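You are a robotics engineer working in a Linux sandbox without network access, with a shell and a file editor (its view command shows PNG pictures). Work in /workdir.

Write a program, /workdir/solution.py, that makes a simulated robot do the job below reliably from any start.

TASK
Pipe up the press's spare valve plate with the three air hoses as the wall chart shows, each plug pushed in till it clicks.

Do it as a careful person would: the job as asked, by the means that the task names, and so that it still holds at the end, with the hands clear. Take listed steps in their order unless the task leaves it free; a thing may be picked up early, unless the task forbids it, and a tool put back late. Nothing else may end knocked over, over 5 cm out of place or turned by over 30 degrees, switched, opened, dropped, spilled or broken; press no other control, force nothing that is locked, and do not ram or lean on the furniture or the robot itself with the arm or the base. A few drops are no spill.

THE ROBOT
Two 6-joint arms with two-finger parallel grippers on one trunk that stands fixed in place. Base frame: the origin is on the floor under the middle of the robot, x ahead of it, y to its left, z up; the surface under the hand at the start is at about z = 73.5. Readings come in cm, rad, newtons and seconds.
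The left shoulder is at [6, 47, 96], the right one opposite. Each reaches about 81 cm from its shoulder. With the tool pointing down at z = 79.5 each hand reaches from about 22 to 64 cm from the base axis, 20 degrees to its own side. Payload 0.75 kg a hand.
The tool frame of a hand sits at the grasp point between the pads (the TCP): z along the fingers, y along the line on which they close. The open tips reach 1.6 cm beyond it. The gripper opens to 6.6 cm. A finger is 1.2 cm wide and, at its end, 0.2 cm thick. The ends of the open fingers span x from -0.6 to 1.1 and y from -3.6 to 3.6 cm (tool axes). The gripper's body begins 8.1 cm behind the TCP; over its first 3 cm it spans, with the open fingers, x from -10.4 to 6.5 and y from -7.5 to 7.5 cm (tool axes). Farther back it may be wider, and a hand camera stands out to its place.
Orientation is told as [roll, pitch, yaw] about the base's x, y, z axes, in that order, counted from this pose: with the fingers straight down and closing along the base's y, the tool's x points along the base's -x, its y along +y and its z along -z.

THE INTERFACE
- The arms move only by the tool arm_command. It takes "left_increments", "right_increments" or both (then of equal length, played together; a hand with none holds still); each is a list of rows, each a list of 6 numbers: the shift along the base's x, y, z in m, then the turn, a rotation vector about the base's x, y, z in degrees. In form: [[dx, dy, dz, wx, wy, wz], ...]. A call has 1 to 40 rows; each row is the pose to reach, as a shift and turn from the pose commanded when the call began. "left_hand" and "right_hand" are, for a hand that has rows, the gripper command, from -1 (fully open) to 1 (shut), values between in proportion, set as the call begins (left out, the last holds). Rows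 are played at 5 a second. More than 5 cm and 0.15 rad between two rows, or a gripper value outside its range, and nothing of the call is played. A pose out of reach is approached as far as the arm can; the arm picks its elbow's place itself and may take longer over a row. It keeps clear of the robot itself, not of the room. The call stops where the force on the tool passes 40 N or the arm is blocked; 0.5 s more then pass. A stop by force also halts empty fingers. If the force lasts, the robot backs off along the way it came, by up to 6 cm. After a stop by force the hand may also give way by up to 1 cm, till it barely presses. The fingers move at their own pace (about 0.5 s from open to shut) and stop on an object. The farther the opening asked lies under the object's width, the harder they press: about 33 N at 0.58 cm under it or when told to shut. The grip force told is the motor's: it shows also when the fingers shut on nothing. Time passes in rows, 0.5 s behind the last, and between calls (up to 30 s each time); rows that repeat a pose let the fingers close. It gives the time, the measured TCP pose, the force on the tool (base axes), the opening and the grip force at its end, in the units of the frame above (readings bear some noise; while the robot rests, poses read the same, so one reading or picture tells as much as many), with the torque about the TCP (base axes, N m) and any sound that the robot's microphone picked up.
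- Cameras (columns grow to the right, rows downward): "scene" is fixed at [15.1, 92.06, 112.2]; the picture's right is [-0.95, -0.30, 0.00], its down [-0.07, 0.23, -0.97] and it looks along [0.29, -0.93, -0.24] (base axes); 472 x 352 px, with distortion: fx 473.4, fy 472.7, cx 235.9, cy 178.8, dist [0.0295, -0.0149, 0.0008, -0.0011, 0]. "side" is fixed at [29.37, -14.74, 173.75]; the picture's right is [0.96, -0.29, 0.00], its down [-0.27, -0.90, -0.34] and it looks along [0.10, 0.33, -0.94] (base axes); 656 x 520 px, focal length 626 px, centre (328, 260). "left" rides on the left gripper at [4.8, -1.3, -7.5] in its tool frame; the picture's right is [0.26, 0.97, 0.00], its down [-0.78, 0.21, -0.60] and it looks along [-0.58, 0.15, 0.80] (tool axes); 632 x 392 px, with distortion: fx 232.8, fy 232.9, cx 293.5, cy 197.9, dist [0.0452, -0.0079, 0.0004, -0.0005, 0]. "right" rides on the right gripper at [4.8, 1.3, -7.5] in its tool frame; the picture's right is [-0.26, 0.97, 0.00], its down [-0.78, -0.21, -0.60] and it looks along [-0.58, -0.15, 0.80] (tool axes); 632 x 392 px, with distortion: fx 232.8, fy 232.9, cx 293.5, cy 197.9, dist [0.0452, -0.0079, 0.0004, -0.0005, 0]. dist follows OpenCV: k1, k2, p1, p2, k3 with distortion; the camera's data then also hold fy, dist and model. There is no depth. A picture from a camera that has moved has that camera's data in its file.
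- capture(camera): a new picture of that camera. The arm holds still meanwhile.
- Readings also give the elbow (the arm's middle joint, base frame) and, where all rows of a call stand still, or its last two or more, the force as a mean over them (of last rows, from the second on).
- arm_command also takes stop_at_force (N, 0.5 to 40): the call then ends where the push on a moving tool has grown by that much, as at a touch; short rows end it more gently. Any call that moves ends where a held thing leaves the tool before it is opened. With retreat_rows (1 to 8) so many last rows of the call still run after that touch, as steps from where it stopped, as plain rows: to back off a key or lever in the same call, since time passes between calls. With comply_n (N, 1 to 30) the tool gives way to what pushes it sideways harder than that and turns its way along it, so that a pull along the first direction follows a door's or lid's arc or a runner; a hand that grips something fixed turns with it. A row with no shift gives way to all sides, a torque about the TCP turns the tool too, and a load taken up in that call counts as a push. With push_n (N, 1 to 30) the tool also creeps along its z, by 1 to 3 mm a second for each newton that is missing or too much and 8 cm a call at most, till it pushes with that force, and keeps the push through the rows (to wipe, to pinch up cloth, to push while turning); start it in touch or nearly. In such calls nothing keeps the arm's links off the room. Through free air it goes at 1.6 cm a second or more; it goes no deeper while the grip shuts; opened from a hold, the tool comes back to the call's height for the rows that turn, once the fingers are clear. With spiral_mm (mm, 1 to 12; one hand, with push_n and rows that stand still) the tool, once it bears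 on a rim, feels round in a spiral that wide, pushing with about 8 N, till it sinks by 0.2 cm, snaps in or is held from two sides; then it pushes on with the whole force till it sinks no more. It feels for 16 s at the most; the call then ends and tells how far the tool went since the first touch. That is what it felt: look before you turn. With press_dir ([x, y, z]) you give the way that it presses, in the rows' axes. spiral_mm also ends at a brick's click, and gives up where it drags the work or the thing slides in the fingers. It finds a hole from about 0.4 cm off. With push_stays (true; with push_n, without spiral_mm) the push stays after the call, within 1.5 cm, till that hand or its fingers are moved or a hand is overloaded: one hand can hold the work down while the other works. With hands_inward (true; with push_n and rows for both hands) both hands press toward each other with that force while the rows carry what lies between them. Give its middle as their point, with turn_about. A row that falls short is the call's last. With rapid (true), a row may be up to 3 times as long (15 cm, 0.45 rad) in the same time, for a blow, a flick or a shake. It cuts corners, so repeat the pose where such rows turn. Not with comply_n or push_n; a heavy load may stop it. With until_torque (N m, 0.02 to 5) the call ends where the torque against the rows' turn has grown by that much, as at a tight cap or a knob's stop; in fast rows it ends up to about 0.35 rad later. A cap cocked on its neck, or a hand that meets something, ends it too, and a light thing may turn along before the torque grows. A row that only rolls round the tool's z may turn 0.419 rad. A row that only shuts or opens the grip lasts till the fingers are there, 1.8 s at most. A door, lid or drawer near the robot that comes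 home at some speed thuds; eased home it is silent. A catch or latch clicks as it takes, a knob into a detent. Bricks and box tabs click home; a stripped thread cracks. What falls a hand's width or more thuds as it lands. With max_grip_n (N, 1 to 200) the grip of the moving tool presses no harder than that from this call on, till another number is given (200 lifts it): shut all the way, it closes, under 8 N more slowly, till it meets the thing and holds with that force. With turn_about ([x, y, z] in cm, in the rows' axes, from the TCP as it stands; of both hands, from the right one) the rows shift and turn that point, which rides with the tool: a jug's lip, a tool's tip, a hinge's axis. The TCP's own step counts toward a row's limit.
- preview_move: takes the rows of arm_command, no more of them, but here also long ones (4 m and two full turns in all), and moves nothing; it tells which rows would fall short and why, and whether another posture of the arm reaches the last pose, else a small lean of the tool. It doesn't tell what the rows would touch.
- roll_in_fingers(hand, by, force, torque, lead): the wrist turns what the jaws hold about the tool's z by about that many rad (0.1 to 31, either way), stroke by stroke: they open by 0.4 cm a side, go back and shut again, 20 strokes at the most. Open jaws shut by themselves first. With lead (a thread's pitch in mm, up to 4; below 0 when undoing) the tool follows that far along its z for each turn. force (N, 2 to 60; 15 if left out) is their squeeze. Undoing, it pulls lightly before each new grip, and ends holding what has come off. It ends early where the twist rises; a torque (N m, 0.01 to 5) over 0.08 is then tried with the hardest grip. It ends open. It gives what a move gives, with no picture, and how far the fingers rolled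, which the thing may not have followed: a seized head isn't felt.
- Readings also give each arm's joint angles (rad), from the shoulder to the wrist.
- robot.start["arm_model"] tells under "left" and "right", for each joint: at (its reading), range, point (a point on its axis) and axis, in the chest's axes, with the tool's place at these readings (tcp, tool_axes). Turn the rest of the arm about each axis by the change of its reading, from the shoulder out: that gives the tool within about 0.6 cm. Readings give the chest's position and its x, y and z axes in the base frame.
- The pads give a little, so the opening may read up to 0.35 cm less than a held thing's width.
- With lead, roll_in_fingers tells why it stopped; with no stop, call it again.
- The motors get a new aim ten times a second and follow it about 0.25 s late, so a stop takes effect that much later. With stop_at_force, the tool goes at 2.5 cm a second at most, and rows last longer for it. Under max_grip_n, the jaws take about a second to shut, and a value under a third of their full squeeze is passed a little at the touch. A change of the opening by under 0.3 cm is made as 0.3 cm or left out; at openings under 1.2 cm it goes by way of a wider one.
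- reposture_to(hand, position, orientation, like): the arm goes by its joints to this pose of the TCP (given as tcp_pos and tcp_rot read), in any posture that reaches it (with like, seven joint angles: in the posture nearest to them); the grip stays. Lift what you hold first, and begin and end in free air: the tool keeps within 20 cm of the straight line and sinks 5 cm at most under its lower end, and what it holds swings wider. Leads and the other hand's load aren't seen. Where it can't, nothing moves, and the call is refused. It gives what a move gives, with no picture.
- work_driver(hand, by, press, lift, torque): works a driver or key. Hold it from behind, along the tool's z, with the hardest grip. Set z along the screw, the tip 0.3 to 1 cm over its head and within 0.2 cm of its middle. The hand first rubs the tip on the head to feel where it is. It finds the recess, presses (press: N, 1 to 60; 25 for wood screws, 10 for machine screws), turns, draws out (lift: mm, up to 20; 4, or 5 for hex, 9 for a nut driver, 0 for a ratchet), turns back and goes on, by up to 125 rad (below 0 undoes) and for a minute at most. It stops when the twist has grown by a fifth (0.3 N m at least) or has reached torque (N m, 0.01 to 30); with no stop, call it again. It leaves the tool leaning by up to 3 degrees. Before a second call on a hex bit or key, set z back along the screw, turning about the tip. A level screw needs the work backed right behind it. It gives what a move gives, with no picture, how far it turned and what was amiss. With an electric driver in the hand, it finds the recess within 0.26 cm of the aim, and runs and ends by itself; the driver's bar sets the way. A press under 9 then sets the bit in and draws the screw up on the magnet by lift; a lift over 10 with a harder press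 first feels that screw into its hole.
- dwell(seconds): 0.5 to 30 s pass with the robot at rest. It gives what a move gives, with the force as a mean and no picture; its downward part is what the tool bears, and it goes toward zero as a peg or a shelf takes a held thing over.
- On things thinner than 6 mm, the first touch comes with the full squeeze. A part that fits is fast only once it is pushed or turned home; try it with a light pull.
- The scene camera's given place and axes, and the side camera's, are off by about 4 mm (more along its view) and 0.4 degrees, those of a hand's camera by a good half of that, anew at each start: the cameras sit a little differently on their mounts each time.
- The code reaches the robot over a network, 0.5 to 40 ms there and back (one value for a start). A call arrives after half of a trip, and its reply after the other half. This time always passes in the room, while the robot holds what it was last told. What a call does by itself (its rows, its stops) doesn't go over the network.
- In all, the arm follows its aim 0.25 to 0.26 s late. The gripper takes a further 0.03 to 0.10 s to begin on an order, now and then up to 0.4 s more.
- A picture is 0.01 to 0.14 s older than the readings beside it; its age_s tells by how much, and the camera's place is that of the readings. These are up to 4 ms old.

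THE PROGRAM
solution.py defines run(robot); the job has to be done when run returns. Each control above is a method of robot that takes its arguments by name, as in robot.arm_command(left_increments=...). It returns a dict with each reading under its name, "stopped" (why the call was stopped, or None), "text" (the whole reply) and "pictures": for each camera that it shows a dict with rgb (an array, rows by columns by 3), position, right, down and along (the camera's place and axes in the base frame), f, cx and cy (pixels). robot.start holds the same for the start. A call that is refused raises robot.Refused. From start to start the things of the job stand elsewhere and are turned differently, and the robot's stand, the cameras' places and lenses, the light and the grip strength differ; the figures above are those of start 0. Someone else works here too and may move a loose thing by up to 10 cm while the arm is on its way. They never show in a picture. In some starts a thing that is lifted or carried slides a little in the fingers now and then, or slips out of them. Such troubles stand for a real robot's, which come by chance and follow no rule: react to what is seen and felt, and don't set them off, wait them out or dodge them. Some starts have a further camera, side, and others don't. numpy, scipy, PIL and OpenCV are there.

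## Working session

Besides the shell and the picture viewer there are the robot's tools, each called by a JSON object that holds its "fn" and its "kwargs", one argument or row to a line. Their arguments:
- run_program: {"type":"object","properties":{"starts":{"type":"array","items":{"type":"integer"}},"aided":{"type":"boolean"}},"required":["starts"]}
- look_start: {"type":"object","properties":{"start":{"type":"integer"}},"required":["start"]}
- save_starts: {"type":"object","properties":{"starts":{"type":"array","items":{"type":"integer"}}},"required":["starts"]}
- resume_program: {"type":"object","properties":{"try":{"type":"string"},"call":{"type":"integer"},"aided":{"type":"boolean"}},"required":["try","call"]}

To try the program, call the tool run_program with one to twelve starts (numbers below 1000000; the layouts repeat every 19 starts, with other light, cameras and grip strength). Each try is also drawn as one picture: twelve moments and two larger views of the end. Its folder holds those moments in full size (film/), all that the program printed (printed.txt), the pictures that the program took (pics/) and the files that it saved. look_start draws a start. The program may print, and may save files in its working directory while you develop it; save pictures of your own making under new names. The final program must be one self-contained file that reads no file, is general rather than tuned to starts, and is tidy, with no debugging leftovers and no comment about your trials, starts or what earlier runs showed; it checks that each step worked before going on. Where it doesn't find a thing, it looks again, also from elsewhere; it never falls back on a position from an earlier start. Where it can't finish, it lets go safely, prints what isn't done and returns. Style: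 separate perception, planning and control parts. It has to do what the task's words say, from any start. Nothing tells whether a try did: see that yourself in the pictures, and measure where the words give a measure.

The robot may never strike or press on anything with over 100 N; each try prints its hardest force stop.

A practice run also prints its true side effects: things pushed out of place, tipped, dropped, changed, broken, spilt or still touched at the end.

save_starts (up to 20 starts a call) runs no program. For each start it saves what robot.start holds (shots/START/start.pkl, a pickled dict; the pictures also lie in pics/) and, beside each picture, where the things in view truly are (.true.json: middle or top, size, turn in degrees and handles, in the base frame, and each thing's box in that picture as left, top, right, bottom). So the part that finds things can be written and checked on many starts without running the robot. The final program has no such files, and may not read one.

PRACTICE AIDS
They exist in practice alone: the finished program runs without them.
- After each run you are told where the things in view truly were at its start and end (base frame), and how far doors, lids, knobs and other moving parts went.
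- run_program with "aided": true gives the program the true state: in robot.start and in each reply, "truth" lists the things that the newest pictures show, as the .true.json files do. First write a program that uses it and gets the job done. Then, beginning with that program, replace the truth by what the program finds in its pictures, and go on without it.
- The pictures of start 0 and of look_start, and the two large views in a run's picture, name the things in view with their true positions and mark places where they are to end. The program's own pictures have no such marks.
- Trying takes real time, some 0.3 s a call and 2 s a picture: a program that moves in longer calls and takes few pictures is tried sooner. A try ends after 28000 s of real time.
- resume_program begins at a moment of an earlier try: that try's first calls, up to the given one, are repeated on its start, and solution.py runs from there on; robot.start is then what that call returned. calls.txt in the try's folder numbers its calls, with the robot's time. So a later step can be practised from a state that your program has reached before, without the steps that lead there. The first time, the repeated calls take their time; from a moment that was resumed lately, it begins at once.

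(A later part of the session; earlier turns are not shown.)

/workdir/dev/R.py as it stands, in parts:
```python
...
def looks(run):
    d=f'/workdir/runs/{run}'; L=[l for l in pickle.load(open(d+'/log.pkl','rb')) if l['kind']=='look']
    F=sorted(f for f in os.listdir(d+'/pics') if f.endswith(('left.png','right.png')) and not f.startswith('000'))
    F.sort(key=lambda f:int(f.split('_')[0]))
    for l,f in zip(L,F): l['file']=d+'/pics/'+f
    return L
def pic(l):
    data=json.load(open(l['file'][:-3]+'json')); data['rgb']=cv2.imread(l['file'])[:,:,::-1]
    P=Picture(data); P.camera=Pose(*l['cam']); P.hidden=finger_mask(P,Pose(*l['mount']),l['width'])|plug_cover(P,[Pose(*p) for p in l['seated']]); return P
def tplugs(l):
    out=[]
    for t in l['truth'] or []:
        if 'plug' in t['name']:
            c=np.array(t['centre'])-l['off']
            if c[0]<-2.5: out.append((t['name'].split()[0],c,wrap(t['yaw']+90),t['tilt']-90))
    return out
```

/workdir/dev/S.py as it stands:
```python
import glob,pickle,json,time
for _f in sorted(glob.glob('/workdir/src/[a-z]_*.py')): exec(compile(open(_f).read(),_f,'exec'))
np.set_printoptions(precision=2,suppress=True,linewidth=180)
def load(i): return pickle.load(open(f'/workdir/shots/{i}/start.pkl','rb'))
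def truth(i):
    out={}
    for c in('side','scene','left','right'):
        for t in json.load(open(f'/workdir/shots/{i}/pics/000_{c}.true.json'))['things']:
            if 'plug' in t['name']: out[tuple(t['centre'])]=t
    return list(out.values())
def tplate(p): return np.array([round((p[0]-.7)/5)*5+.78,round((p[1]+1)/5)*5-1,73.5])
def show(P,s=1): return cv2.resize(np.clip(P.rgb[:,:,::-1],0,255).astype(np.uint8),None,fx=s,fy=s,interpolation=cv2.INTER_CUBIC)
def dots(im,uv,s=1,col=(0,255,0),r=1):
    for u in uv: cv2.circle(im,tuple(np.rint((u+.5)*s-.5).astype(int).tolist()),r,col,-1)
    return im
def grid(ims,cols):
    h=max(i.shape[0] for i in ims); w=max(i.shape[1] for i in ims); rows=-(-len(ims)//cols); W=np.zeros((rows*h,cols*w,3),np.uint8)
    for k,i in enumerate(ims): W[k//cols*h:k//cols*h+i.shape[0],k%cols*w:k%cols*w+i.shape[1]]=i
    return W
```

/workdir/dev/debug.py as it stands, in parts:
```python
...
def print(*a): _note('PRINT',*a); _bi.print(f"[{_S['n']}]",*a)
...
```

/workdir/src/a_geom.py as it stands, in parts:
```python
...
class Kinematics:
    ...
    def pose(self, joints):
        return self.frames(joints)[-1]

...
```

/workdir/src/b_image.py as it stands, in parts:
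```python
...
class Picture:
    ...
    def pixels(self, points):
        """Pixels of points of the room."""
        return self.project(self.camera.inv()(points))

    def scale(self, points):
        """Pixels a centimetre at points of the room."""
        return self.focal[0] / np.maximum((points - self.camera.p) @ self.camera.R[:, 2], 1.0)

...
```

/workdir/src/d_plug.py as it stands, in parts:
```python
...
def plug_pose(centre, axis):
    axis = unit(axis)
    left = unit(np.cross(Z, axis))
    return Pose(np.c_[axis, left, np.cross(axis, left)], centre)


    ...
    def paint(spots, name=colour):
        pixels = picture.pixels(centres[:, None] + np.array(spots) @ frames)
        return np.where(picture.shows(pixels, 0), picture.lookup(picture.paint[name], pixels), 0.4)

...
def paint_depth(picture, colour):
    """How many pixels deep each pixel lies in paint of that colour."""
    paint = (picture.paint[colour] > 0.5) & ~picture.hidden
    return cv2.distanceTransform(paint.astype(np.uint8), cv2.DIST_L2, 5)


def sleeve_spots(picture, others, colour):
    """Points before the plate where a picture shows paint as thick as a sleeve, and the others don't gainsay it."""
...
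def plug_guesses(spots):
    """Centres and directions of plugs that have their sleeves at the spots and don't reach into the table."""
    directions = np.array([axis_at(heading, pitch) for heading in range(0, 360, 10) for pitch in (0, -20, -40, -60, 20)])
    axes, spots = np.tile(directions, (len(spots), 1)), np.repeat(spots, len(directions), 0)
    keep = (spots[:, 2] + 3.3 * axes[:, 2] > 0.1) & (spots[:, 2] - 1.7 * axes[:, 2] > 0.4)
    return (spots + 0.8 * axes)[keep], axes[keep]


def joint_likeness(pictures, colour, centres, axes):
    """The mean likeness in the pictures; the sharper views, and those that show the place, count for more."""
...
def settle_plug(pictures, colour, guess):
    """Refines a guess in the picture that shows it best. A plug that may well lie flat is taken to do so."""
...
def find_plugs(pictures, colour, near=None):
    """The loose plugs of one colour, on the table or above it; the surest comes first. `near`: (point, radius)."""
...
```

```bash
cd /workdir; cat src/d_plug.py; cat dev/debug.py dev/R.py dev/sum.sh dev/u9.py
```

```text
# ======================================================================================
# Perception: fingers, plugs and hoses
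# ======================================================================================
# A plug's frame sits in its middle, x towards its tip. Measures are (place along x, radius).

REAR, SHOULDER, RIM = (-2.48, 0.47), (-1.85, 0.75), (0.35, 0.75)
RADIUS, NUT_END, TIP_END = 0.75, 1.1, 2.55

# Corners of a finger in the tool frame, y counted from its pad.
TIP_FRONT, TIP_BACK = np.array([-0.16, 0.0, 1.54]), np.array([0.83, 0.04, 1.65])
ROOT_FRONT, ROOT_BACK = np.array([-1.8, 0.46, -3.0]), np.array([1.33, 1.32, -1.0])


def on_finger(points, side, width):
    return (np.asarray(points, float) + width / 2 * Y) * [1, side, 1]


def fit_mount(picture, mount, width):
    """Corrects a hand camera's place on the tool by the outlines of the fingers."""
    lines = [(TIP_FRONT, ROOT_FRONT, 14, -Y - 0.3 * X), (TIP_FRONT, TIP_BACK, 5, Z - Y),
             (TIP_BACK, ROOT_BACK, 12, X + Z)]
    edges = Edges.join([Edges.line(*on_finger([a, b], side, width), count, out * [1, side, 1], LIGHT, -1, 0.5)
                        for a, b, count, out in lines for side in (-1, 1)])
    return fit_edges(picture, lambda x: mount.moved(x[:3], x[3:]).inv(), lambda eye: edges,
                     spread([0.2, 0.2, 0.25], 0.25), (12, 8, 4, 2))


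def finger_mask(picture, mount, width, sides=(-1, 1)):
    root = TIP_FRONT + 1.9 * (ROOT_FRONT - TIP_FRONT)
    outlines = [[TIP_BACK, TIP_FRONT, root, [1, 6, -6.5], TIP_BACK + 2.4 * (ROOT_BACK - TIP_BACK)],
                [[1.85, 0.6, -3.5], [1.85, 8, -3.5], [1, 8, -7], root]]
    mask = np.zeros((picture.height, picture.width), np.uint8)
    for outline, side in itertools.product(outlines, sides):
        corners = on_finger(outline, side, width)
        border = np.linspace(corners, np.roll(corners, -1, 0), 8, axis=1).reshape(-1, 3)
        cv2.fillPoly(mask, [np.rint(picture.project(mount.inv()(border))).astype(np.int32)], 1)
    return grown(mask, 7)


def plug_pose(centre, axis):
    axis = unit(axis)
    left = unit(np.cross(Z, axis))
    return Pose(np.c_[axis, left, np.cross(axis, left)], centre)


def plug_edges(colour, eye):
    """The outline of a plug's coloured sleeve as seen from the eye, in the plug's frame."""
    radial, channel = ring(48), CHANNEL[colour]
    taper = unit([SHOULDER[1] - REAR[1], SHOULDER[0] - REAR[0]])
    surfaces = [-X + 0 * radial, taper[1] * radial - taper[0] * X, radial]
    parts = []
    for k, (place, radius) in enumerate((REAR, SHOULDER, RIM)):
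        points = place * X + radius * radial
        facing = [np.sum(unit(eye - points) * normal, 1) for normal in surfaces]
        if k < 2:
            keep = (facing[k] * facing[k + 1] < 0) & ((np.abs(radial @ unit(np.cross(X, eye))) * radius > 0.5)
                                                      | (eye[0] > place))
            outward = surfaces[k] + surfaces[k + 1]
        else:
            keep, outward = facing[2] > 0.05, radial + X
        parts.append(Edges.at(points, np.cross(X, radial), outward, channel, 1, 0.5)[keep])
    towards = unit(eye * [0, 1, 1])
    for (start, end), normal, count in (((REAR, SHOULDER), taper, 3), ((SHOULDER, RIM), (0.0, 1.0), 10)):
        lean = (end[1] + normal[0] / normal[1] * (eye[0] - end[0])) / np.linalg.norm(eye[1:])
        for side in (-1, 1) if abs(lean) < 0.9 else ():
            out = lean * towards + side * np.sqrt(1 - lean ** 2) * np.cross(X, towards)
            parts.append(Edges.line(start[0] * X + start[1] * out, end[0] * X + end[1] * out, count, out,
                                    channel, 1, 0.5))
    return Edges.join(parts)


# Spots (along, sideways, towards the eye) about a plug: on the sleeve, beside it, before it, on and beside the hose.
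ON_SLEEVE = [(s, k, 0.2) for s in (-1.8, -1.2, -0.6, 0.0) for k in (-0.48, 0.0, 0.48)]
BESIDE = [(s, k, 0.0) for s in (-1.7, -0.9, -0.1) for k in (-1.05, 1.05)]
BEFORE = [(s, k, 0.75) for s in (1.6, 2.3) for k in (-0.45, 0.0, 0.45)]
ON_NUT = [(0.75, k, 0.6) for k in (-0.25, 0.0, 0.25)]
ON_HOSE = [(s, k, 0.0) for s in (-2.9, -3.7) for k in (-0.3, 0.0, 0.3)]
BESIDE_HOSE = [(-2.8, k, -0.3) for k in (-0.75, 0.75)]


def plug_likeness(picture, colour, centres, axes):
    """How much the picture looks like a plug at each place and direction, from 0 to 1."""
    sideways = unit(np.cross(axes, picture.camera.p - centres))
    frames = np.stack([axes, sideways, np.cross(sideways, axes)], 1)

    def paint(spots, name=colour):
        pixels = picture.pixels(centres[:, None] + np.array(spots) @ frames)
        return np.where(picture.shows(pixels, 0), picture.lookup(picture.paint[name], pixels), 0.4)

    nut = paint(ON_NUT, "yellow") * (1 if colour == "yellow" else 1 - paint(ON_NUT))
    hose = paint(ON_HOSE).reshape(-1, 2, 3).max(2)
    parts = [paint(ON_SLEEVE), 1 - paint(BESIDE), 1 - paint(BEFORE), nut, hose, 1 - paint(BESIDE_HOSE)]
    return np.prod([1 - weight * (1 - part.mean(1)) for part, weight in zip(parts, (1, 0.8, 0.7, 0.3, 0.4, 0.3))], 0)


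def fit_plug(picture, colour, pose, prior, guess=np.zeros(6)):
    """Fits a plug's outline. The prior is given in the axes of the plug."""
    def placed(change):
        return pose @ Pose(turn(change[3:]), change[:3])

    reaches = [max(2.0, round(picture.scale(pose.p) * size)) for size in (0.3, 0.2, 0.1, 0.07)]
    fit = fit_edges(picture, lambda x: picture.camera.inv() @ placed(x), lambda eye: plug_edges(colour, eye),
                    prior, reaches, guess)
    return placed(fit.change), fit


@dataclass
class Sighting:
    """A loose plug: how sure the sight is (0 to 1), and how often it was tried in vain or shifted."""
    colour: str
    pose: Pose
    sureness: float
    picture: Picture
    failures: int = 0
    shifts: int = 0

    @property
    def heading(self):
        return heading_of(self.pose.R[:, 0])

    @property
    def sleeve(self):
        return self.pose(-0.8 * X)


def axis_at(heading, pitch):
    return level(heading) * np.cos(np.radians(pitch)) + Z * np.sin(np.radians(pitch))


def paint_depth(picture, colour):
    """How many pixels deep each pixel lies in paint of that colour."""
    paint = (picture.paint[colour] > 0.5) & ~picture.hidden
    return cv2.distanceTransform(paint.astype(np.uint8), cv2.DIST_L2, 5)


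def sleeve_spots(picture, others, colour):
    """Points before the plate where a picture shows paint as thick as a sleeve, and the others don't gainsay it."""
    depth = paint_depth(picture, colour)
    rows, columns = np.nonzero((depth >= 1.9) & (depth >= 0.85 * ndimage.maximum_filter(depth, 5)))
    if not len(rows):
        return np.zeros((0, 3))
    heights = np.arange(RADIUS, 7.5, 0.6 if others else 1.2)
    spots = np.concatenate([picture.on_level(np.c_[columns, rows], height) for height in heights])
    radii = np.tile(depth[rows, columns], len(heights)) / picture.scale(spots)
    spots = spots[(radii > 0.45) & (radii < 1.4) & (np.abs(spots[:, :2] - [-19, 0]) < [18, 45]).all(1)]
    for other in others:
        pixels = other.pixels(spots)
        thick = other.lookup(paint_depth(other, colour), pixels) > 0.3 * other.scale(spots)
        spots = spots[thick | ~other.shows(pixels) | (spots[:, 2] < RADIUS + 0.1)]
    return spots[np.unique(np.rint(spots / 0.25), axis=0, return_index=True)[1]]


def plug_guesses(spots):
    """Centres and directions of plugs that have their sleeves at the spots and don't reach into the table."""
    directions = np.array([axis_at(heading, pitch) for heading in range(0, 360, 10) for pitch in (0, -20, -40, -60, 20)])
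    axes, spots = np.tile(directions, (len(spots), 1)), np.repeat(spots, len(directions), 0)
    keep = (spots[:, 2] + 3.3 * axes[:, 2] > 0.1) & (spots[:, 2] - 1.7 * axes[:, 2] > 0.4)
    return (spots + 0.8 * axes)[keep], axes[keep]


def joint_likeness(pictures, colour, centres, axes):
    """The mean likeness in the pictures; the sharper views, and those that show the place, count for more."""
    total = weights = 0
    for picture in pictures:
        shown = picture.shows(picture.pixels(centres - 0.8 * axes))
        weight = np.where(shown, 1, 0.4) / np.linalg.norm(centres - picture.camera.p, axis=1) ** 3
        total += weight * np.where(shown, plug_likeness(picture, colour, centres, axes), 0.3)
        weights += weight
    return total / weights


def settle_plug(pictures, colour, guess):
    """Refines a guess in the picture that shows it best. A plug that may well lie flat is taken to do so."""
    picture = max(pictures, key=lambda picture: picture.shows(picture.pixels(guess.p)) * picture.scale(guess.p))
    scale, ray = picture.scale(guess.p), unit(guess.p - picture.camera.p) @ guess.R
    close = scale > 9
    depth = block_diag(np.outer(ray, ray), np.zeros((3, 3))) if close else 0
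    pose, fit = fit_plug(picture, colour, guess, spread(0.3, [0.01, 12 if close else 4, 6]) + depth)
    if pose.p[2] - RADIUS < 5 / scale and abs(pose.R[2, 0]) < 1.8 / scale:
        spot = picture.on_level(picture.pixels(pose(-0.8 * X)), RADIUS)[0]
        flat = plug_pose(spot, pose.R[:, 0] * [1, 1, 0]) @ Pose(p=0.8 * X)
        lying = fit_plug(picture, colour, flat, spread([0.5, 0.5, 0.12], [0.01, 4, 8]))
        if lying[1].share > 0.85 * fit.share:
            pose, fit = lying
    return pose, fit.share, picture


def find_plugs(pictures, colour, near=None):
    """The loose plugs of one colour, on the table or above it; the surest comes first. `near`: (point, radius)."""
    spots = np.concatenate([sleeve_spots(picture, [other for other in pictures if other is not picture], colour)
                            for picture in pictures])
    if near:
        spots = spots[np.linalg.norm(spots - near[0], axis=1) < near[1] + 0.6]
    if not len(spots):
        return []
    centres, axes = plug_guesses(spots[::len(spots) // 900 + 1])
    batches = np.array_split(np.arange(len(centres)), len(centres) // 5000 + 1)
    scores = np.concatenate([joint_likeness(pictures, colour, centres[batch], axes[batch]) for batch in batches])
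    ranks = scores * np.where(centres[:, 2] > RADIUS + 0.1, 0.88, 1) * (1 - 0.25 * np.abs(axes[:, 2]))
    found = []
    for _ in range(5):
        best = ranks.argmax()
        if ranks[best] < 0.3:
            break
        pose, share, picture = settle_plug(pictures, colour, plug_pose(centres[best], axes[best]))
        likeness = max(scores[best], joint_likeness(pictures, colour, pose.p[None], pose.R[None, :, 0])[0])
        if pose.p[2] > 0.2:
            found.append(Sighting(colour, pose, likeness * np.sqrt(share), picture))
        ranks[np.linalg.norm(centres - centres[best], axis=1) < 1.2] = 0
        for view in pictures:
            sleeves = view.pixels(centres - 0.8 * axes)
            ranks[view.shows(sleeves) & view.lookup(plug_cover(view, [pose]), sleeves)] = 0
    return distinct(found, 1.4)


def distinct(sightings, gap):
    """Of sightings whose sleeves are closer than the gap, only the surest; the surest comes first."""
    kept = []
    for plug in sorted(sightings, key=lambda plug: plug.sureness, reverse=True):
        if all(np.linalg.norm(plug.sleeve - other.sleeve) > gap for other in kept):
            kept.append(plug)
    return kept


def find_held(picture, colour, expected):
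    """The pose of the plug between the fingers, which may have slid or swung in them; None if none shows."""
    prior = spread([0.6, 0.04, 0.6], [0.01, 10, 1.5])
    changes = np.array([[along, 0, up, 0, swing, 0] for along in np.arange(-1.8, 1.9, 0.2)
                        for up in np.arange(-0.8, 1.3, 0.2) for swing in np.radians(np.arange(-30, 31, 5))])
    axes = np.c_[np.cos(changes[:, 4]), np.zeros(len(changes)), -np.sin(changes[:, 4])] @ expected.R.T
    scores = plug_likeness(picture, colour, expected(changes[:, :3]), axes)
    scores *= np.exp(-0.01 * np.sum(changes ** 2 / np.diag(prior), 1))
    fits = [fit_plug(picture, colour, expected, prior, guess) for guess in (np.zeros(6), changes[scores.argmax()])]
    pose, fit = max(fits, key=lambda result: result[1].agreeing)
    return pose if fit.agreeing >= 22 and fit.share >= 0.55 else None


def plug_cover(picture, poses):
    """Pixels that plugs at these poses cover."""
    mask = np.zeros((picture.height, picture.width), np.uint8)
    hull = np.concatenate([place * X + radius * ring(10) for place, radius in
                           ((-4.0, 0.6), (SHOULDER[0], 0.85), (NUT_END, 0.85), (TIP_END, 0.35))])
    for pose in poses:
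        if np.all(picture.camera.inv()(pose(hull))[:, 2] > 1):
            cv2.fillConvexPoly(mask, cv2.convexHull(np.rint(picture.pixels(pose(hull))).astype(np.int32)), 1)
    return grown(mask, 5)


def crowding(picture, spot, opening, thickness, but=None):
    """The share of the fingers' way about a spot (a pose on a plug or hose) that hoses or plugs take up."""
    across = np.arange(thickness / 2 + 0.3, opening / 2 + 0.55, 0.15)
    pixels = picture.pixels(spot(list(itertools.product(np.arange(-0.8, 0.81, 0.2), [*across, *-across], [-0.3]))))
    paint = np.max([picture.lookup(image, pixels) for colour, image in picture.paint.items() if colour != but], 0)
    return float(np.mean(picture.shows(pixels) * ramp(paint, 0.5, 0.9)))




# ---- development hooks
import pickle as _pk, time as _tm, traceback as _tb, builtins as _bi
np.set_printoptions(precision=2,suppress=True,linewidth=200)
_L=[]; _T=[]; _S={'last':None,'n':0,'pic':0,'phase':''}
def _note(*a): _T.append(f"[{_S['n']:3d}] "+' '.join(str(x) for x in a))
def print(*a): _note('PRINT',*a); _bi.print(f"[{_S['n']}]",*a)
class _Rec:
    def __init__(s,r): s.r=r; s.start=r.start; s.Refused=r.Refused; _S['last']=r.start
    def __getattr__(s,k):
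        f=getattr(s.r,k)
        def g(**kw):
            _S['n']+=1; out=f(**kw)
            if k=='arm_command': _S['last']=out
            if out.get('stopped') or out.get('heard'): _note('   >>',out.get('stopped'),out.get('heard'))
            return out
        return g
def _truth(hand):
    T=[t for t in _S['last'].get('truth') or [] if t['name']==f'{hand.colour} hose plug']
    if not T: return None
    p=np.array(_S['last'][hand.arm.name+'_tcp_pos']); t=min(T,key=lambda t:np.linalg.norm(t['centre']-p)); c=np.array(t['centre']); c[2]=(c[2]+np.mean(t['foot_top_z']))/2
    return np.r_[c-_S['off'],wrap(t['yaw']+90),t['tilt']-90]
def _state(hand):
    a=hand.arm; o=f'tcp {a.pose.p} F {a.force} w {a.width}'
    if hand.hold is not None:
        P=a.pose@hand.hold; e=np.r_[P.p,heading_of(P.R[:,0]),np.degrees(np.arcsin(P.R[2,0]))]; o=f'plug {e} F {a.force.round(1)} w {a.width}'; t=_truth(hand)
        if t is not None: o+=f' true {t}'
    return o
def _wrap(cls,name,after=None,before=None):
    f=getattr(cls,name)
    def g(s,*a,**k):
        if before: before(s,*a,**k)
        r=f(s,*a,**k)
        if after: after(s,r,*a,**k)
        return r
    setattr(cls,name,g)
def _job(s,r,*a):
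    p=a[1].inv().p; _S['off']=np.array([round((p[0]-.7)/5)*5+.78,round((p[1]+1)/5)*5-1,73.5]); _S['job']=s; _note('plate',p)
_wrap(Job,'__init__',_job)
def _look(s,r,*a,**k):
    _L.append(dict(kind='look',n=_S['n'],arm=s.name,cam=(r.camera.R,r.camera.p),mount=(s.mount.R,s.mount.p),width=s.width,fit=s.fit and (s.fit.change,s.fit.agreeing,s.fit.share),truth=_S['last'].get('truth'),off=_S['off'],hold=(h:=_S['job'].hands[s]).hold and (h.hold.R,h.hold.p),colour=h.colour,seated=[(p.R,p.p) for p in h.seated_plugs()]))
    if not s.fit: _note('   no plate fit')
_wrap(Arm,'look',_look)
def _cmd0(s,aims,**k): _S['pre']=(s.joints.copy(),s.lag.copy(),s.force.copy())
def _cmd(s,r,aims,**k):
    h=_S['job'].hands[s]; _L.append(dict(kind='cmd',n=_S['n'],arm=s.name,pre=_S['pre'],aim=aims[-1],joints=s.joints.copy(),force=s.force.copy(),phase=_S['phase'],heard=s.clicked,J=s.calibration.jacobian(s.joints),tcp=s.pose.p,truth=_truth(h) if h.colour else None))
_wrap(Arm,'command',_cmd,_cmd0)
_wrap(Arm,'nudge',lambda s,r,*a:_note('    press',_state(_S['job'].hands[s]),s.clicked or ''))
_wrap(Job,'survey',lambda s,r,*a,**k:_note('survey',len(r[1]),' '.join('%s(%.1f %.1f %.1f|%d %d|%.2f)'%(p.colour[0],*p.pose.p,p.heading,np.degrees(np.arcsin(p.pose.R[2,0])),p.sureness) for p in r[0])))
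_wrap(Hand,'pick',lambda s,r,*a,**k:_note('  picked',_state(s)),lambda s,m:_note('PICK',m.plug.colour,m.plug.pose.p,round(m.plug.heading),m.grasp.arm.name,'tilt',m.grasp.tilt,'skew',m.grasp.skew,'cost %.1f'%m.grasp.cost,'->',m.port,m.place and (m.place.p,round(heading_of(m.place.R[:,0])))))
_wrap(Hand,'sight',lambda s,r,*a:_note('   sight',r.pose.p,'%.0f %.0f'%(r.heading,np.degrees(np.arcsin(r.pose.R[2,0]))),'sure %.2f'%r.sureness,'tcp',s.arm.pose.p,'crowd %.2f'%crowding(r.picture,r.pose@Pose(p=GRIP_PLACE*X),3.4,1.5)))
_wrap(Arm,'grip',lambda s,r,o:_note('   grip',o,'tcp',s.pose.p,'F',s.force,'w',s.width))
_wrap(Hand,'check_hold',lambda s,r,*a:_note('   hold',s.hold.p,'%.1f'%np.degrees(np.arctan2(s.hold.R[2,0],-s.hold.R[0,0])),_state(s),s.arm.fit and s.arm.fit.agreeing))
def _ph(n): return lambda s,*a,**k:_S.update(phase=n)
_wrap(Hand,'insert',None,lambda s,p:_note('INSERT',p,plan_insertion(s.arm,p,s.hold)))
_wrap(Hand,'enter',lambda s,r,*a:_note('   enter',r,_state(s)),_ph('enter'))
_wrap(Hand,'push_home',lambda s,r,*a:(_note('   home',r),_S.update(phase='')),_ph('push'))
_wrap(Hand,'put_down',None,lambda s,p=None:_note('PUT'))
_run=run
def run(robot):
    t=_tm.process_time()
    try: _run(_Rec(robot))
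    except Exception: print(_tb.format_exc()[-900:])
    _note('cpu',_tm.process_time()-t)
    open('notes.txt','w').write('\n'.join(_T)+'\n'); _pk.dump(_L,open('log.pkl','wb'))
from S import *
import os
def looks(run):
    d=f'/workdir/runs/{run}'; L=[l for l in pickle.load(open(d+'/log.pkl','rb')) if l['kind']=='look']
    F=sorted(f for f in os.listdir(d+'/pics') if f.endswith(('left.png','right.png')) and not f.startswith('000'))
    F.sort(key=lambda f:int(f.split('_')[0]))
    for l,f in zip(L,F): l['file']=d+'/pics/'+f
    return L
def pic(l):
    data=json.load(open(l['file'][:-3]+'json')); data['rgb']=cv2.imread(l['file'])[:,:,::-1]
    P=Picture(data); P.camera=Pose(*l['cam']); P.hidden=finger_mask(P,Pose(*l['mount']),l['width'])|plug_cover(P,[Pose(*p) for p in l['seated']]); return P
def tplugs(l):
    out=[]
    for t in l['truth'] or []:
        if 'plug' in t['name']:
            c=np.array(t['centre'])-l['off']
            if c[0]<-2.5: out.append((t['name'].split()[0],c,wrap(t['yaw']+90),t['tilt']-90))
    return out
#!/bin/bash
# usage: sum.sh run-number [pattern]
cd /workdir/runs; for d in $1_start*; do echo "== $d"; grep -E "${2:-survey|PICK|PRINT|home|stopped|enter False|cpu}" $d/notes.txt | sed -E 's/stopped in row.*hand\): //; s/ +/ /g; s/np.float64//g' | cut -c1-${3:-190}; done
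from R import *
import sys
L={l['n']:l for l in looks(sys.argv[1])}; ims=[]
for a in sys.argv[2:]:
    n,col,x,y,z=a.split(','); l=L[int(n)]; P=pic(l); c=np.array([float(x),float(y),float(z)]); u=P.pixels(c); r=int(4*P.focal[0]/np.linalg.norm(c-P.camera.p))
    im=show(P); pm=np.repeat((P.paint[col]*255).astype(np.uint8)[...,None],3,2); pm[P.hidden]//=3
    for I in(im,pm):
        ims.append(cv2.resize(cv2.getRectSubPix(I,(2*r,2*r),(float(u[0]),float(u[1]))),(200,200),interpolation=cv2.INTER_CUBIC))
cv2.imwrite('/workdir/v/a.png',grid(ims,8))
```

```bash
cd /workdir; cut -c1-220 runs/013_start34/notes.txt | head -60; cat runs/013_start34/printed.txt | head -30
```

```text
[  0] plate [50.72  9.42 73.79]
[  4] survey 2 r(-18.0 7.3 0.7|32 -2|0.83) r(-12.4 -2.3 0.7|31 -2|0.68) b(-16.2 13.7 0.7|-5 -5|0.79) b(-14.2 24.7 0.7|-3 -6|0.74) y(-19.1 -11.0 0.7|33 -3|0.83) y(-13.1 -20.2 0.7|32 -2|0.70)
[  5] PICK blue [-16.16  13.69   0.74] -6 left tilt 0 skew 0 cost 0.2 -> CAP (array([-19.5 ,  12.  ,   0.75]), 0)
[  8] PRINT the blue plug is not where it was seen
[ 12] survey 2 r(-18.0 7.3 0.7|31 -2|0.85) r(-12.4 -2.3 0.7|31 -1|0.74) b(-14.2 24.3 0.7|-8 -4|0.78) b(-16.2 13.5 0.7|-10 -4|0.80) y(-19.1 -11.0 0.7|33 -3|0.82) y(-13.1 -20.2 0.7|32 -2|0.65)
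[ 13] PICK blue [-14.17  24.28   0.74] -8 left tilt 0 skew 0 cost 0.2 -> A (array([-15.  ,  26.  ,   0.75]), 30)
[ 16] PRINT the blue plug is not where it was seen
[ 20] survey 2 r(-18.1 7.2 0.7|30 -3|0.86) r(-12.4 -2.2 0.7|31 -1|0.74) b(-16.2 13.5 0.7|-9 -4|0.79) b(-14.2 24.3 0.7|-8 -4|0.76) y(-19.1 -11.0 0.7|32 -3|0.81) y(-13.1 -20.2 0.7|32 -2|0.65)
[ 21] PICK blue [-16.2   13.48   0.74] -9 left tilt 0 skew 0 cost 0.2 -> CAP (array([-19.5 ,  12.  ,   0.75]), 0)
[ 24] PRINT the blue plug is not where it was seen
[ 28] survey 2 r(-18.0 7.3 0.7|31 -3|0.86) r(-12.4 -2.3 0.7|31 -2|0.71) b(-14.2 24.3 0.7|-8 -4|0.78) b(-16.2 13.5 0.7|-10 -3|0.78) y(-19.1 -11.0 0.7|33 -3|0.84) y(-13.1 -20.2 0.7|32 -1|0.71)
[ 29] PICK blue [-14.18  24.28   0.74] -9 left tilt 0 skew 0 cost 0.2 -> A (array([-15.  ,  26.  ,   0.75]), 30)
[ 32] PRINT the blue plug is not where it was seen
[ 36] survey 2 r(-18.1 7.2 0.7|29 -3|0.80) r(-12.4 -2.3 0.7|30 -2|0.75) b(-16.2 13.5 0.7|-10 -4|0.80) b(-14.2 24.3 0.7|-8 -4|0.74) y(-19.1 -11.0 0.7|33 -3|0.78) y(-13.1 -20.2 0.7|32 -2|0.68)
[ 37] PICK red [-18.06   7.15   0.74] 30 left tilt 20 skew 0 cost 0.1 -> OUT None
[ 39]    sight [-18.11   7.15   0.68] 30 -2 sure 1.00 tcp [-21.75   6.06  11.16] crowd 0.00
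[ 41]    sight [-18.03   7.19   0.64] 31 -2 sure 1.00 tcp [-20.21   5.93   6.65] crowd 0.00
[ 43]    sight [-17.99   7.22   0.61] 31 -0 sure 1.00 tcp [-19.3    6.15   3.96] crowd 0.00
[ 45]    grip 0.0 tcp [-18.76   6.84   1.61] F [-0.3 -0.4  5.2] w 1.35
[ 47]    hold [-0.49  0.01  1.36] 21.2 plug [-17.78   7.34   2.45  31.63  -0.71] F [ 4.7 -7.7 -7.4] w 1.35 true [-17.98   7.2    2.7   31.     0.  ] 85
[ 47]   picked plug [-17.78   7.34   2.45  31.63  -0.71] F [ 4.7 -7.7 -7.4] w 1.35 true [-17.98   7.2    2.7   31.     0.  ]
[ 49]    hold [-0.5   0.02  1.38] 21.0 plug [-7.41 21.57  7.65 -0.41 -0.96] F [ 6.7 -5.5 -4.2] w 1.35 true [-7.48 21.5   7.8  -1.    0.  ] 70
[ 49] INSERT OUT (np.float64(0.16922717267404527), 5)
[ 51]    hold [-0.52  0.02  1.4 ] 20.3 plug [-5.25 22.06  5.25  0.08  0.58] F [-6.5  3.4  3.5] w 1.35 true [-5.38 22.    5.4   0.    0.  ] 68
[ 53]    hold [-0.5   0.02  1.39] 20.8 plug [-4.19 21.82  4.51 -0.13 -0.26] F [-7.8  4.2  2. ] w 1.35 true [-4.28 21.8   4.68  0.    0.  ] 73
[ 55]    hold [-0.5   0.01  1.38] 20.6 plug [-3.8  22.07  4.4  -0.16  0.11] F [-6.5  4.2  2.7] w 1.35 true [-3.88 22.1   4.53  0.    0.  ] 71
[ 57]    hold [-0.47  0.01  1.35] 20.6 plug [-3.14 21.9   4.46 -0.39  0.3 ] F [-7.8  3.5  1.7] w 1.35 true [-3.18 21.9   4.6   0.    0.  ] 63
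[ 59]    hold [-0.49  0.01  1.36] 20.3 plug [-3.08 21.92  4.39 -0.08  0.2 ] F [-7.1  4.   2.1] w 1.35 true [-3.18 21.9   4.5   0.    0.  ] 65
[ 61]    hold [-0.47  0.01  1.34] 20.5 plug [-2.97 22.16  4.39  0.16 -0.31] F [-6.3  3.2  2.8] w 1.35 true [-2.98 22.2   4.5   0.    0.  ] 63
[ 63]    hold [-0.47  0.01  1.34] 20.2 plug [-2.78 21.98  4.45 -0.3   0.47] F [-6.1  3.   1.7] w 1.35 true [-2.78 22.    4.57  0.    0.  ] 61
[ 66]     press plug [-2.43 22.    4.25  0.19 -0.34] F [-18.8   4.6   6.9] w 1.35 true [-2.48 22.    4.38  0.    0.  ] 
[ 67]     press plug [-2.15 22.05  4.29 -0.14 -0.05] F [-11.5   2.2   4.5] w 1.35 true [-2.28 22.    4.42  0.    1.  ] 
[ 68]    hold [-0.48  0.01  1.31] 18.2 plug [-2.21 22.02  4.32 -0.2   2.14] F [-11.5   2.2   4.5] w 1.35 true [-2.28 22.    4.42  0.    1.  ] 60
[ 68]    enter True plug [-2.21 22.02  4.32 -0.2   2.14] F [-11.5   2.2   4.5] w 1.35 true [-2.28 22.    4.42  0.    1.  ]
[ 69]     press plug [-2.11 22.02  4.4   0.07  1.1 ] F [-15.4   3.8   1.2] w 1.35 true [-2.18 22.    4.5   0.    0.  ] 
[ 70]     press plug [-2.1  22.03  4.44 -0.08  0.4 ] F [-14.1   4.7   2.2] w 1.35 true [-2.18 22.    4.5   0.    0.  ] 
[ 71]    hold [-0.48  0.01  1.31] 17.9 plug [-2.12 22.02  4.4  -0.15  0.67] F [-14.1   4.7   2.2] w 1.35 true [-2.18 22.    4.5   0.    0.  ] 57
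[ 72]     press plug [-2.08 22.04  4.46  0.08  0.32] F [-16.2   3.4   2.8] w 1.35 true [-2.08 22.    4.5   0.   -1.  ] 
[ 73]     press plug [-2.07 22.04  4.46  0.1   0.15] F [-14.8   3.8   0.2] w 1.35 true [-2.08 22.    4.5   0.   -1.  ] 
[ 74]    hold [-0.48  0.01  1.31] 18.1 plug [-2.09 22.    4.42 -0.03  0.13] F [-14.8   3.8   0.2] w 1.35 true [-2.08 22.    4.5   0.   -1.  ] 55
[ 75]     press plug [-1.83 22.02  4.46 -0.26  0.11] F [-12.8   2.8   0.9] w 1.35 true [-1.88 22.    4.5  -1.   -1.  ] 
[ 76]     press plug [-1.75 22.02  4.46 -0.35  0.06] F [-15.5   3.8   1.8] w 1.35 true [-1.78 22.    4.5  -1.   -1.  ] 
[ 77]    hold [-0.47  0.01  1.29] 18.2 plug [-1.78 22.02  4.45 -0.33 -0.01] F [-15.5   3.8   1.8] w 1.35 true [-1.78 22.    4.5  -1.   -1.  ] 53
[ 78]     press plug [-1.75 22.02  4.48 -0.1  -0.07] F [-14.7   1.8   0.6] w 1.35 true [-1.78 22.    4.5   0.   -1.  ] 
[ 79]     press plug [-1.73 22.02  4.48 -0.11 -0.07] F [-15.8   2.6   0.2] w 1.35 true [-1.78 22.    4.5   0.   -1.  ] 
[ 80]    hold [-0.47  0.01  1.3 ] 18.3 plug [-1.75 22.02  4.44 -0.25 -0.06] F [-15.8   2.6   0.2] w 1.35 true [-1.78 22.    4.5   0.   -1.  ] 55
[ 81]     press plug [-1.72 22.02  4.48 -0.06 -0.11] F [-17.5   2.6   0.8] w 1.35 true [-1.78 22.    4.5   0.   -1.  ] 
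[ 82]     press plug [-1.69 22.02  4.47  0.17 -0.07] F [-15.6   1.4   2.7] w 1.35 true [-1.68 22.    4.5   0.   -1.  ] 
[ 83]    hold [-0.48  0.01  1.3 ] 17.9 plug [-1.68 22.03  4.43 -0.05  0.34] F [-15.6   1.4   2.7] w 1.35 true [-1.68 22.    4.5   0.   -1.  ] 56
[ 84]     press plug [-1.64 22.03  4.43  0.09  0.27] F [-21.2   3.6   2.6] w 1.35 true [-1.68 22.    4.5   0.   -1.  ] 
[ 85]     press plug [-1.58 22.04  4.45  0.13 -0.  ] F [-23.2   4.2   3.9] w 1.35 true [-1.68 22.    4.5   0.   -1.  ] 
[ 86]    hold [-0.48  0.01  1.31] 17.8 plug [-1.61 22.04  4.43 -0.21  0.19] F [-23.2   4.2   3.9] w 1.35 true [-1.68 22.    4.5   0.   -1.  ] 56
[ 87]     press plug [-1.54 22.05  4.44 -0.15  0.24] F [-20.6   1.4   3.2] w 1.35 true [-1.58 22.    4.5   0.   -1.  ] 
[ 88]     press plug [-1.52 22.05  4.44 -0.15  0.24] F [-24.9   3.9   4.2] w 1.35 true [-1.58 22.    4.5   0.   -1.  ] 
[ 89]    hold [-0.46  0.    1.29] 18.5 plug [-1.57 22.05  4.44 -0.07 -0.41] F [-24.9   3.9   4.2] w 1.35 true [-1.58 22.    4.5   0.   -1.  ] 56
[ 90]     press plug [-1.4  22.07  4.47 -0.56 -0.29] F [-17.    2.7  -0.3] w 1.35 true [-1.38 22.    4.5  -1.   -1.  ] 
[ 91]    >> None snap
[ 91]     press plug [-1.16 22.06  4.46 -0.37 -0.09] F [-18.8   2.6  -0.4] w 1.35 true [-1.18 22.    4.5   0.    0.  ] True
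[ 92]    hold [-0.46 -0.    1.29] 18.5 plug [-1.17 22.05  4.44 -0.5  -0.18] F [-18.8   2.6  -0.4] w 1.35 true [-1.18 22.    4.5   0.    0.  ] 60
[ 93]     press plug [-1.13 22.04  4.44 -0.17 -0.34] F [-23.2   4.7   1.8] w 1.35 true [-1.18 22.    4.5   0.   -1.  ] True
[8] the blue plug is not where it was seen
[16] the blue plug is not where it was seen
[24] the blue plug is not where it was seen
[32] the blue plug is not where it was seen
[490] All six plugs are home.
```

```bash
cd /workdir/dev; cat > u13.py <<'E'
from R import *
import sys
run=sys.argv[1]; L={l['n']:l for l in looks(run)}; ims=[]
for a in sys.argv[2:]:
    n,col,x,y=a.split(','); l=L[int(n)]; P=pic(l); c=np.array([float(x),float(y),.75])
    f=find_plugs([P],col,(c,5.6))
    print(n,'fit',l['fit'] and (l['fit'][0].round(2),l['fit'][1:]),[(p.pose.p.round(2),round(p.heading),round(p.sureness,2)) for p in f], [t for t in tplugs(l) if t[0]==col])
    im=show(P); u=P.pixels(c); cv2.circle(im,(int(u[0]),int(u[1])),5,(0,255,0),1); im[P.hidden]//=2; ims.append(im)
cv2.imwrite('/workdir/v/a.png',grid(ims,2))
E
python u13.py 013_start34 7,blue,-16.16,13.69 15,blue,-14.17,24.28
```

```text
7 fit (array([-0.19,  0.03, -0.19, -0.  , -0.  ,  0.  ]), (142, np.float64(0.9726027397260274))) [] [('blue', array([-14.18,  24.2 ,   0.7 ]), -11.0, 0), ('blue', array([-16.18,  13.4 ,   0.7 ]), -11.0, 0)]
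15 fit (array([-0.1 ,  0.09, -0.12, -0.01, -0.  , -0.  ]), (119, np.float64(0.9754098360655737))) [] [('blue', array([-14.18,  24.2 ,   0.7 ]), -11.0, 0), ('blue', array([-16.18,  13.4 ,   0.7 ]), -11.0, 0)]
```

View /workdir/v/a.png

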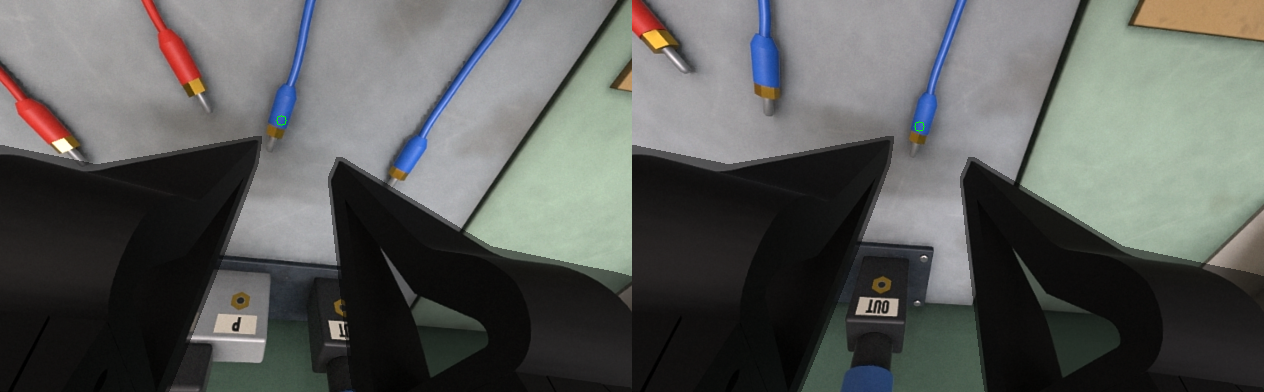

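```bash
cd /workdir/dev; cat > u14.py <<'E'
from R import *
import sys
run=sys.argv[1]; L={l['n']:l for l in looks(run)}
for a in sys.argv[2:]:
    n,col,x,y=a.split(','); l=L[int(n)]; P=pic(l); c=np.array([float(x),float(y),.75])
    s=sleeve_spots(P,[],col); print(len(s)); s=s[np.linalg.norm(s-c,axis=1)<6.2]; print(s.round(1)[:10], len(s), P.scale(c), P.camera.p)
    d=paint_depth(P,col); u=P.pixels(c).astype(int); print(d[u[1]-15:u[1]+5:2,u[0]-10:u[0]+10].max(1), P.paint[col][u[1]-8,u[0]-12:u[0]+14].round(1))
    C,A=plug_guesses(s); sc=joint_likeness([P],col,C,A); k=sc.argsort()[::-1][:3]; print(C[k],A[k],sc[k])
    for i in k[:1]:
        r=settle_plug([P],col,plug_pose(C[i],A[i])); print(r[0].p,r[0].R[:,0],r[1])
E
python u14.py 013_start34 7,blue,-16.16,13.69 15,blue,-14.17,24.28; cat ../src/b_image.py
```

```text
148
[[-18.6  13.6   5.6]
 [-18.6  13.7   5.6]
 [-18.4  13.6   4.4]
 [-18.6  13.6   5.6]
 [-18.4  13.7   3.2]
 [-18.5  13.6   4.4]
 [-18.6  13.7   5.6]
 [-18.3  13.6   4.4]
 [-18.3  13.6   5.6]
 [-18.1  13.7   0.8]] 61 13.370505185521653 [-20.2   13.28  18.65]
[10.39  9.79 10.19 10.19  9.79 10.19  9.59  7.99  6.59  5.  ] [0.  0.2 1.  1.  1.  1.  1.  1.  1.  1.  1.  1.  1.  1.  1.  1.  1.  1.  1.  1.  1.  1.  1.  0.2 0.  0. ]
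[[-16.37  13.33   1.68]
 [-16.37  13.33   2.22]
 [-16.53  13.43   1.95]] [[ 0.93 -0.16 -0.34]
 [ 0.93 -0.16  0.34]
 [ 0.98 -0.17  0.  ]] [1. 1. 1.]
[-16.11  13.47   0.07] [ 0.96 -0.17 -0.21] 1.0
158
[[-16.6  24.4   5.6]
 [-16.7  24.5   4.4]
 [-16.9  24.5   5.6]
 [-16.5  24.4   5.6]
 [-16.4  24.6   1.9]
 [-16.6  24.6   3.2]
 [-16.6  24.5   4.4]
 [-16.6  24.4   5.6]
 [-16.3  24.3   5.6]
 [-16.2  24.6   1.9]] 66 12.876203195075044 [-18.97  23.96  19.04]
[9.79 9.59 9.59 9.79 9.39 9.79 9.39 8.39 6.59 5.39] [0.  0.  0.  0.  0.  0.  0.6 1.  1.  1.  1.  1.  1.  1.  1.  1.  1.  1.  1.  1.  1.  1.  1.  1.  1.  1. ]
[[-14.33  24.22   2.22]
 [-15.26  24.28   3.84]
 [-14.75  24.28   2.64]] [[ 0.93 -0.16  0.34]
 [ 0.75 -0.13 -0.64]
 [ 0.75 -0.13 -0.64]] [1. 1. 1.]
[-14.15  24.32   0.66] [ 0.98 -0.18 -0.08] 1.0
# ======================================================================================
# Perception: pictures and edge fitting
# ======================================================================================

LIGHT, BRASS, RED, BLUE = range(4)
CHANNEL = {"red": RED, "blue": BLUE, "yellow": BRASS}


def ramp(values, low, high):
    return np.clip((values - low) / (high - low), 0.0, 1.0)


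def white_balanced(rgb):
    """Evens out the brightness and takes out the colour cast, going by the greyish pixels."""
    pixels = cv2.blur(rgb, (5, 5))[::4, ::4].reshape(-1, 3)
    gain = exposure = np.full(3, np.clip(170 / (np.percentile(pixels.mean(1), 90) + 1), 0.8, 3.0))
    for saturation in (0.35, 0.2):
        top, bottom = (pixels * gain).max(1), (pixels * gain).min(1)
        grey = pixels[(top > 70) & (pixels.max(1) < 245) & (top - bottom < saturation * top)]
        if len(grey) > 200:
            gain = exposure * np.median(grey.mean(1, keepdims=True) / grey, axis=0)
    return (rgb * gain).astype(np.float32)


class Picture:
    """An image with its lens. `camera` is the best known pose of the camera; `hidden` marks the fingers."""

    def __init__(self, data):
        raw = np.asarray(data["rgb"], np.float32)[:, :, :3]
        self.rgb = white_balanced(raw)
        self.height, self.width = self.rgb.shape[:2]
        self.focal = np.array([data["f"], data.get("fy") or data["f"]], float)
        self.centre = np.array([data["cx"], data["cy"]], float)
        self.dist = np.zeros(5) if data.get("dist") is None else np.array(data["dist"], float)
        u, _, vt = np.linalg.svd(np.array([data["right"], data["down"], data["along"]], float).T)
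        self.reported = self.camera = Pose(u @ vt, data["position"])
        self.hidden = np.zeros((self.height, self.width), bool)
        red, green, blue = cv2.split(cv2.GaussianBlur(self.rgb, (0, 0), 0.6))
        self.channels = np.stack([0.3 * red + 0.59 * green + 0.11 * blue, 0.6 * red + 0.4 * green - blue,
                                  red - green, blue - red])
        span = np.abs(red - blue) + 1
        glare = 1 + 0.7 * ramp(raw[:, :, :2].min(2), 200, 250)  # overexposed yellow looks pale
        self.paint = {
            "red": ramp((red - green) / (red + green + 30), 0.17, 0.37) * ramp((red - green) / span, 0.5, 0.7),
            "blue": ramp((blue - red) / (blue + red + 30), 0.17, 0.37) * ramp((blue - green) / span, 0.25, 0.4),
            "yellow": ramp(glare * (np.minimum(red, green) - blue) / (green + blue + 30), 0.15, 0.4)
            * ramp((green - blue) / span, 0.3, 0.5)}

    def project(self, points):
        """Pixels of points given in the camera's axes; far off the picture if out of view."""
        points = np.asarray(points, float)
        depth = np.maximum(points[..., 2], 1e-3)
        x, y = np.clip(points[..., 0] / depth, -2.2, 2.2), np.clip(points[..., 1] / depth, -2.2, 2.2)
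        k1, k2, p1, p2, k3 = self.dist
        r2 = np.minimum(x * x + y * y, 4.0)
        radial = 1 + r2 * (k1 + r2 * (k2 + r2 * k3))
        xd = x * radial + 2 * p1 * x * y + p2 * (r2 + 2 * x * x)
        yd = y * radial + p1 * (r2 + 2 * y * y) + 2 * p2 * x * y
        return np.stack([xd, yd], -1) * self.focal + self.centre

    def pixels(self, points):
        """Pixels of points of the room."""
        return self.project(self.camera.inv()(points))

    def scale(self, points):
        """Pixels a centimetre at points of the room."""
        return self.focal[0] / np.maximum((points - self.camera.p) @ self.camera.R[:, 2], 1.0)

    def on_level(self, pixels, height):
        """Where the rays through pixels meet a level plane; far away if they miss it."""
        matrix = np.array([[self.focal[0], 0, self.centre[0]], [0, self.focal[1], self.centre[1]], [0, 0, 1]])
        flat = cv2.undistortPoints(np.asarray(pixels, float).reshape(-1, 1, 2), matrix, self.dist).reshape(-1, 2)
        rays = np.c_[flat, np.ones(len(flat))] @ self.camera.R.T
        return self.camera.p + rays * (height - self.camera.p[2]) / np.minimum(rays[:, 2:], -1e-3)

    def lookup(self, image, pixels):
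        """Nearest-pixel values of an image of this picture's size."""
        u = np.clip(np.rint(pixels[..., 0]).astype(int), 0, self.width - 1)
        v = np.clip(np.rint(pixels[..., 1]).astype(int), 0, self.height - 1)
        return image[v, u]

    def shows(self, pixels, border=3):
        u, v = pixels[..., 0], pixels[..., 1]
        inside = (u >= border) & (u < self.width - 1 - border) & (v >= border) & (v < self.height - 1 - border)
        return inside & ~self.lookup(self.hidden, pixels)


def sample(image, pixels):
    return ndimage.map_coordinates(image, [pixels[..., 1], pixels[..., 0]], order=1, mode="nearest")


def grown(mask, size):
    return cv2.dilate(mask.astype(np.uint8), np.ones((size, size))) > 0


@dataclass
class Edges:
    """Points on a model's edges: the image is `sign` brighter in `channel` against `outward`."""
    point: np.ndarray
    tangent: np.ndarray
    outward: np.ndarray
    channel: np.ndarray
    sign: np.ndarray
    sigma: np.ndarray

    @staticmethod
    def at(points, tangent, outward, channel, sign, sigma):
        count = len(points)
        vectors = [np.broadcast_to(v, (count, 3)) for v in (points, tangent, outward)]
        return Edges(*vectors, *(np.full(count, v) for v in (channel, sign, sigma)))

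    @staticmethod
    def line(start, end, count, outward, channel, sign, sigma):
        start, end = np.asarray(start, float), np.asarray(end, float)
        points = start + np.outer((np.arange(count) + 1) / (count + 1), end - start)
        return Edges.at(points, unit(end - start), outward, channel, sign, sigma)

    @staticmethod
    def join(parts):
        return Edges(*(np.concatenate(column) for column in zip(*(vars(part).values() for part in parts))))

    def __getitem__(self, keep):
        return Edges(*(column[keep] for column in vars(self).values()))

    def in_picture(self, picture, to_camera):
        """Pixels of the points, and the outward unit normals of the edges there."""
        pixels = picture.project(to_camera(self.point))
        along = unit(picture.project(to_camera(self.point + 0.02 * self.tangent)) - pixels)
        normals = np.c_[-along[:, 1], along[:, 0]]
        out = picture.project(to_camera(self.point + 0.02 * self.outward)) - pixels
        return pixels, normals * np.where(np.sum(out * normals, 1) < 0, -1.0, 1.0)[:, None]


def find_edges(picture, edges, pixels, normals, reach):
    """Looks along each normal for the step that the model expects. Gives offsets (px) and a found flag."""
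    steps = np.arange(-reach - 1.5, reach + 1.51, 0.5)
    along = np.c_[-normals[:, 1], normals[:, 0]]
    spots = pixels[:, None, None] + steps[None, :, None, None] * normals[:, None, None] \
        + np.array([-1.0, 0.0, 1.0])[None, None, :, None] * along[:, None, None]
    profile = np.zeros(spots.shape[:2])
    for index, image in enumerate(picture.channels):
        mine = edges.channel == index
        profile[mine] = sample(image, spots[mine]).mean(2)
    slope = (profile[:, :-4] - profile[:, 4:]) * edges.sign[:, None]
    steps = steps[2:-2]
    middle = slope[:, 1:-1]
    peaks = (middle >= slope[:, :-2]) & (middle >= slope[:, 2:]) & (middle > 5.0)
    merit = peaks * np.sqrt(np.maximum(middle, 0)) * np.exp(-0.7 * (steps[1:-1] / reach) ** 2)
    best, rows = merit.argmax(1) + 1, np.arange(len(pixels))
    before, top, after = (slope[rows, best + k] for k in (-1, 0, 1))
    fraction = np.clip(0.5 * (before - after) / np.minimum(before - 2 * top + after, -1e-6), -1, 1)
    return steps[best] + 0.5 * fraction, merit.max(1) > 0


@dataclass
class Fit:
    """A fitted change of pose (shift, turn), and how many of the edge points in view agree with it."""
    change: np.ndarray
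    covariance: np.ndarray
    agreeing: int
    share: float


def fit_edges(picture, to_camera, model, prior, reaches, guess=np.zeros(6), covered=None):
    """Fits the change of pose for which model(eye), placed by to_camera(change), lies on the picture's edges.

    `prior` is the change's covariance. Blur shifts edges a little, so each channel has a bias of its own.
    """
    x = np.r_[guess, np.zeros(len(picture.channels))]
    information = np.linalg.inv(block_diag(prior, 0.3 ** 2 * np.eye(len(picture.channels))))
    for reach in reaches:
        placed = to_camera(x[:6])
        edges = model(placed.inv().p)
        pixels, normals = edges.in_picture(picture, placed)
        seen = picture.shows(pixels) & (covered is None or ~picture.lookup(covered, pixels))
        offsets, found = find_edges(picture, edges, pixels, normals, reach)
        keep = seen & found
        edges, targets, normals = edges[keep], (pixels + offsets[:, None] * normals)[keep], normals[keep]

        def misses(x):
            across = np.sum((picture.project(to_camera(x[:6])(edges.point)) - targets) * normals, 1)
            return (across + x[6 + edges.channel] * edges.sign) / edges.sigma

        for _ in range(4):
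            miss = misses(x)
            jacobian = np.stack([(misses(x + 1e-4 * e) - miss) / 1e-4 for e in np.eye(len(x))], 1)
            weighted = jacobian / (1 + (miss / max(1.5, reach / 1.5)) ** 2)[:, None]
            hessian = weighted.T @ jacobian + information
            x = x - np.linalg.solve(hessian, weighted.T @ miss + information @ x)
    agreeing = int(np.sum(np.abs(misses(x)) < 2))
    return Fit(x[:6], np.linalg.inv(hessian)[:6, :6], agreeing, agreeing / max(seen.sum(), 1))


def spread(shift, degrees):
    """A covariance of shift and turn from standard deviations."""
    return np.diag(np.square(np.r_[np.broadcast_to(shift, 3), np.radians(np.broadcast_to(degrees, 3))]))


def edge_support(picture, edges, pixels, normals, blur):
    """For each of many placings of a model (pixels: placing, point), how well it lies on edges."""
    smooth = [cv2.GaussianBlur(image, (0, 0), blur) for image in picture.channels[:BRASS + 1]]
    slopes = np.stack([np.stack(np.gradient(image)[::-1], -1) for image in smooth], 2)
    slopes /= np.linalg.norm(slopes, axis=-1, keepdims=True) + 3
    scores = []
    for batch in pixels:
        found = picture.lookup(slopes, batch)[:, np.arange(len(normals)), edges.channel]
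        fall = np.maximum(0, -np.sum(found * normals, -1) * edges.sign)
        scores.append(np.mean(picture.shows(batch) * fall ** 2, 1))
    return np.concatenate(scores)
```

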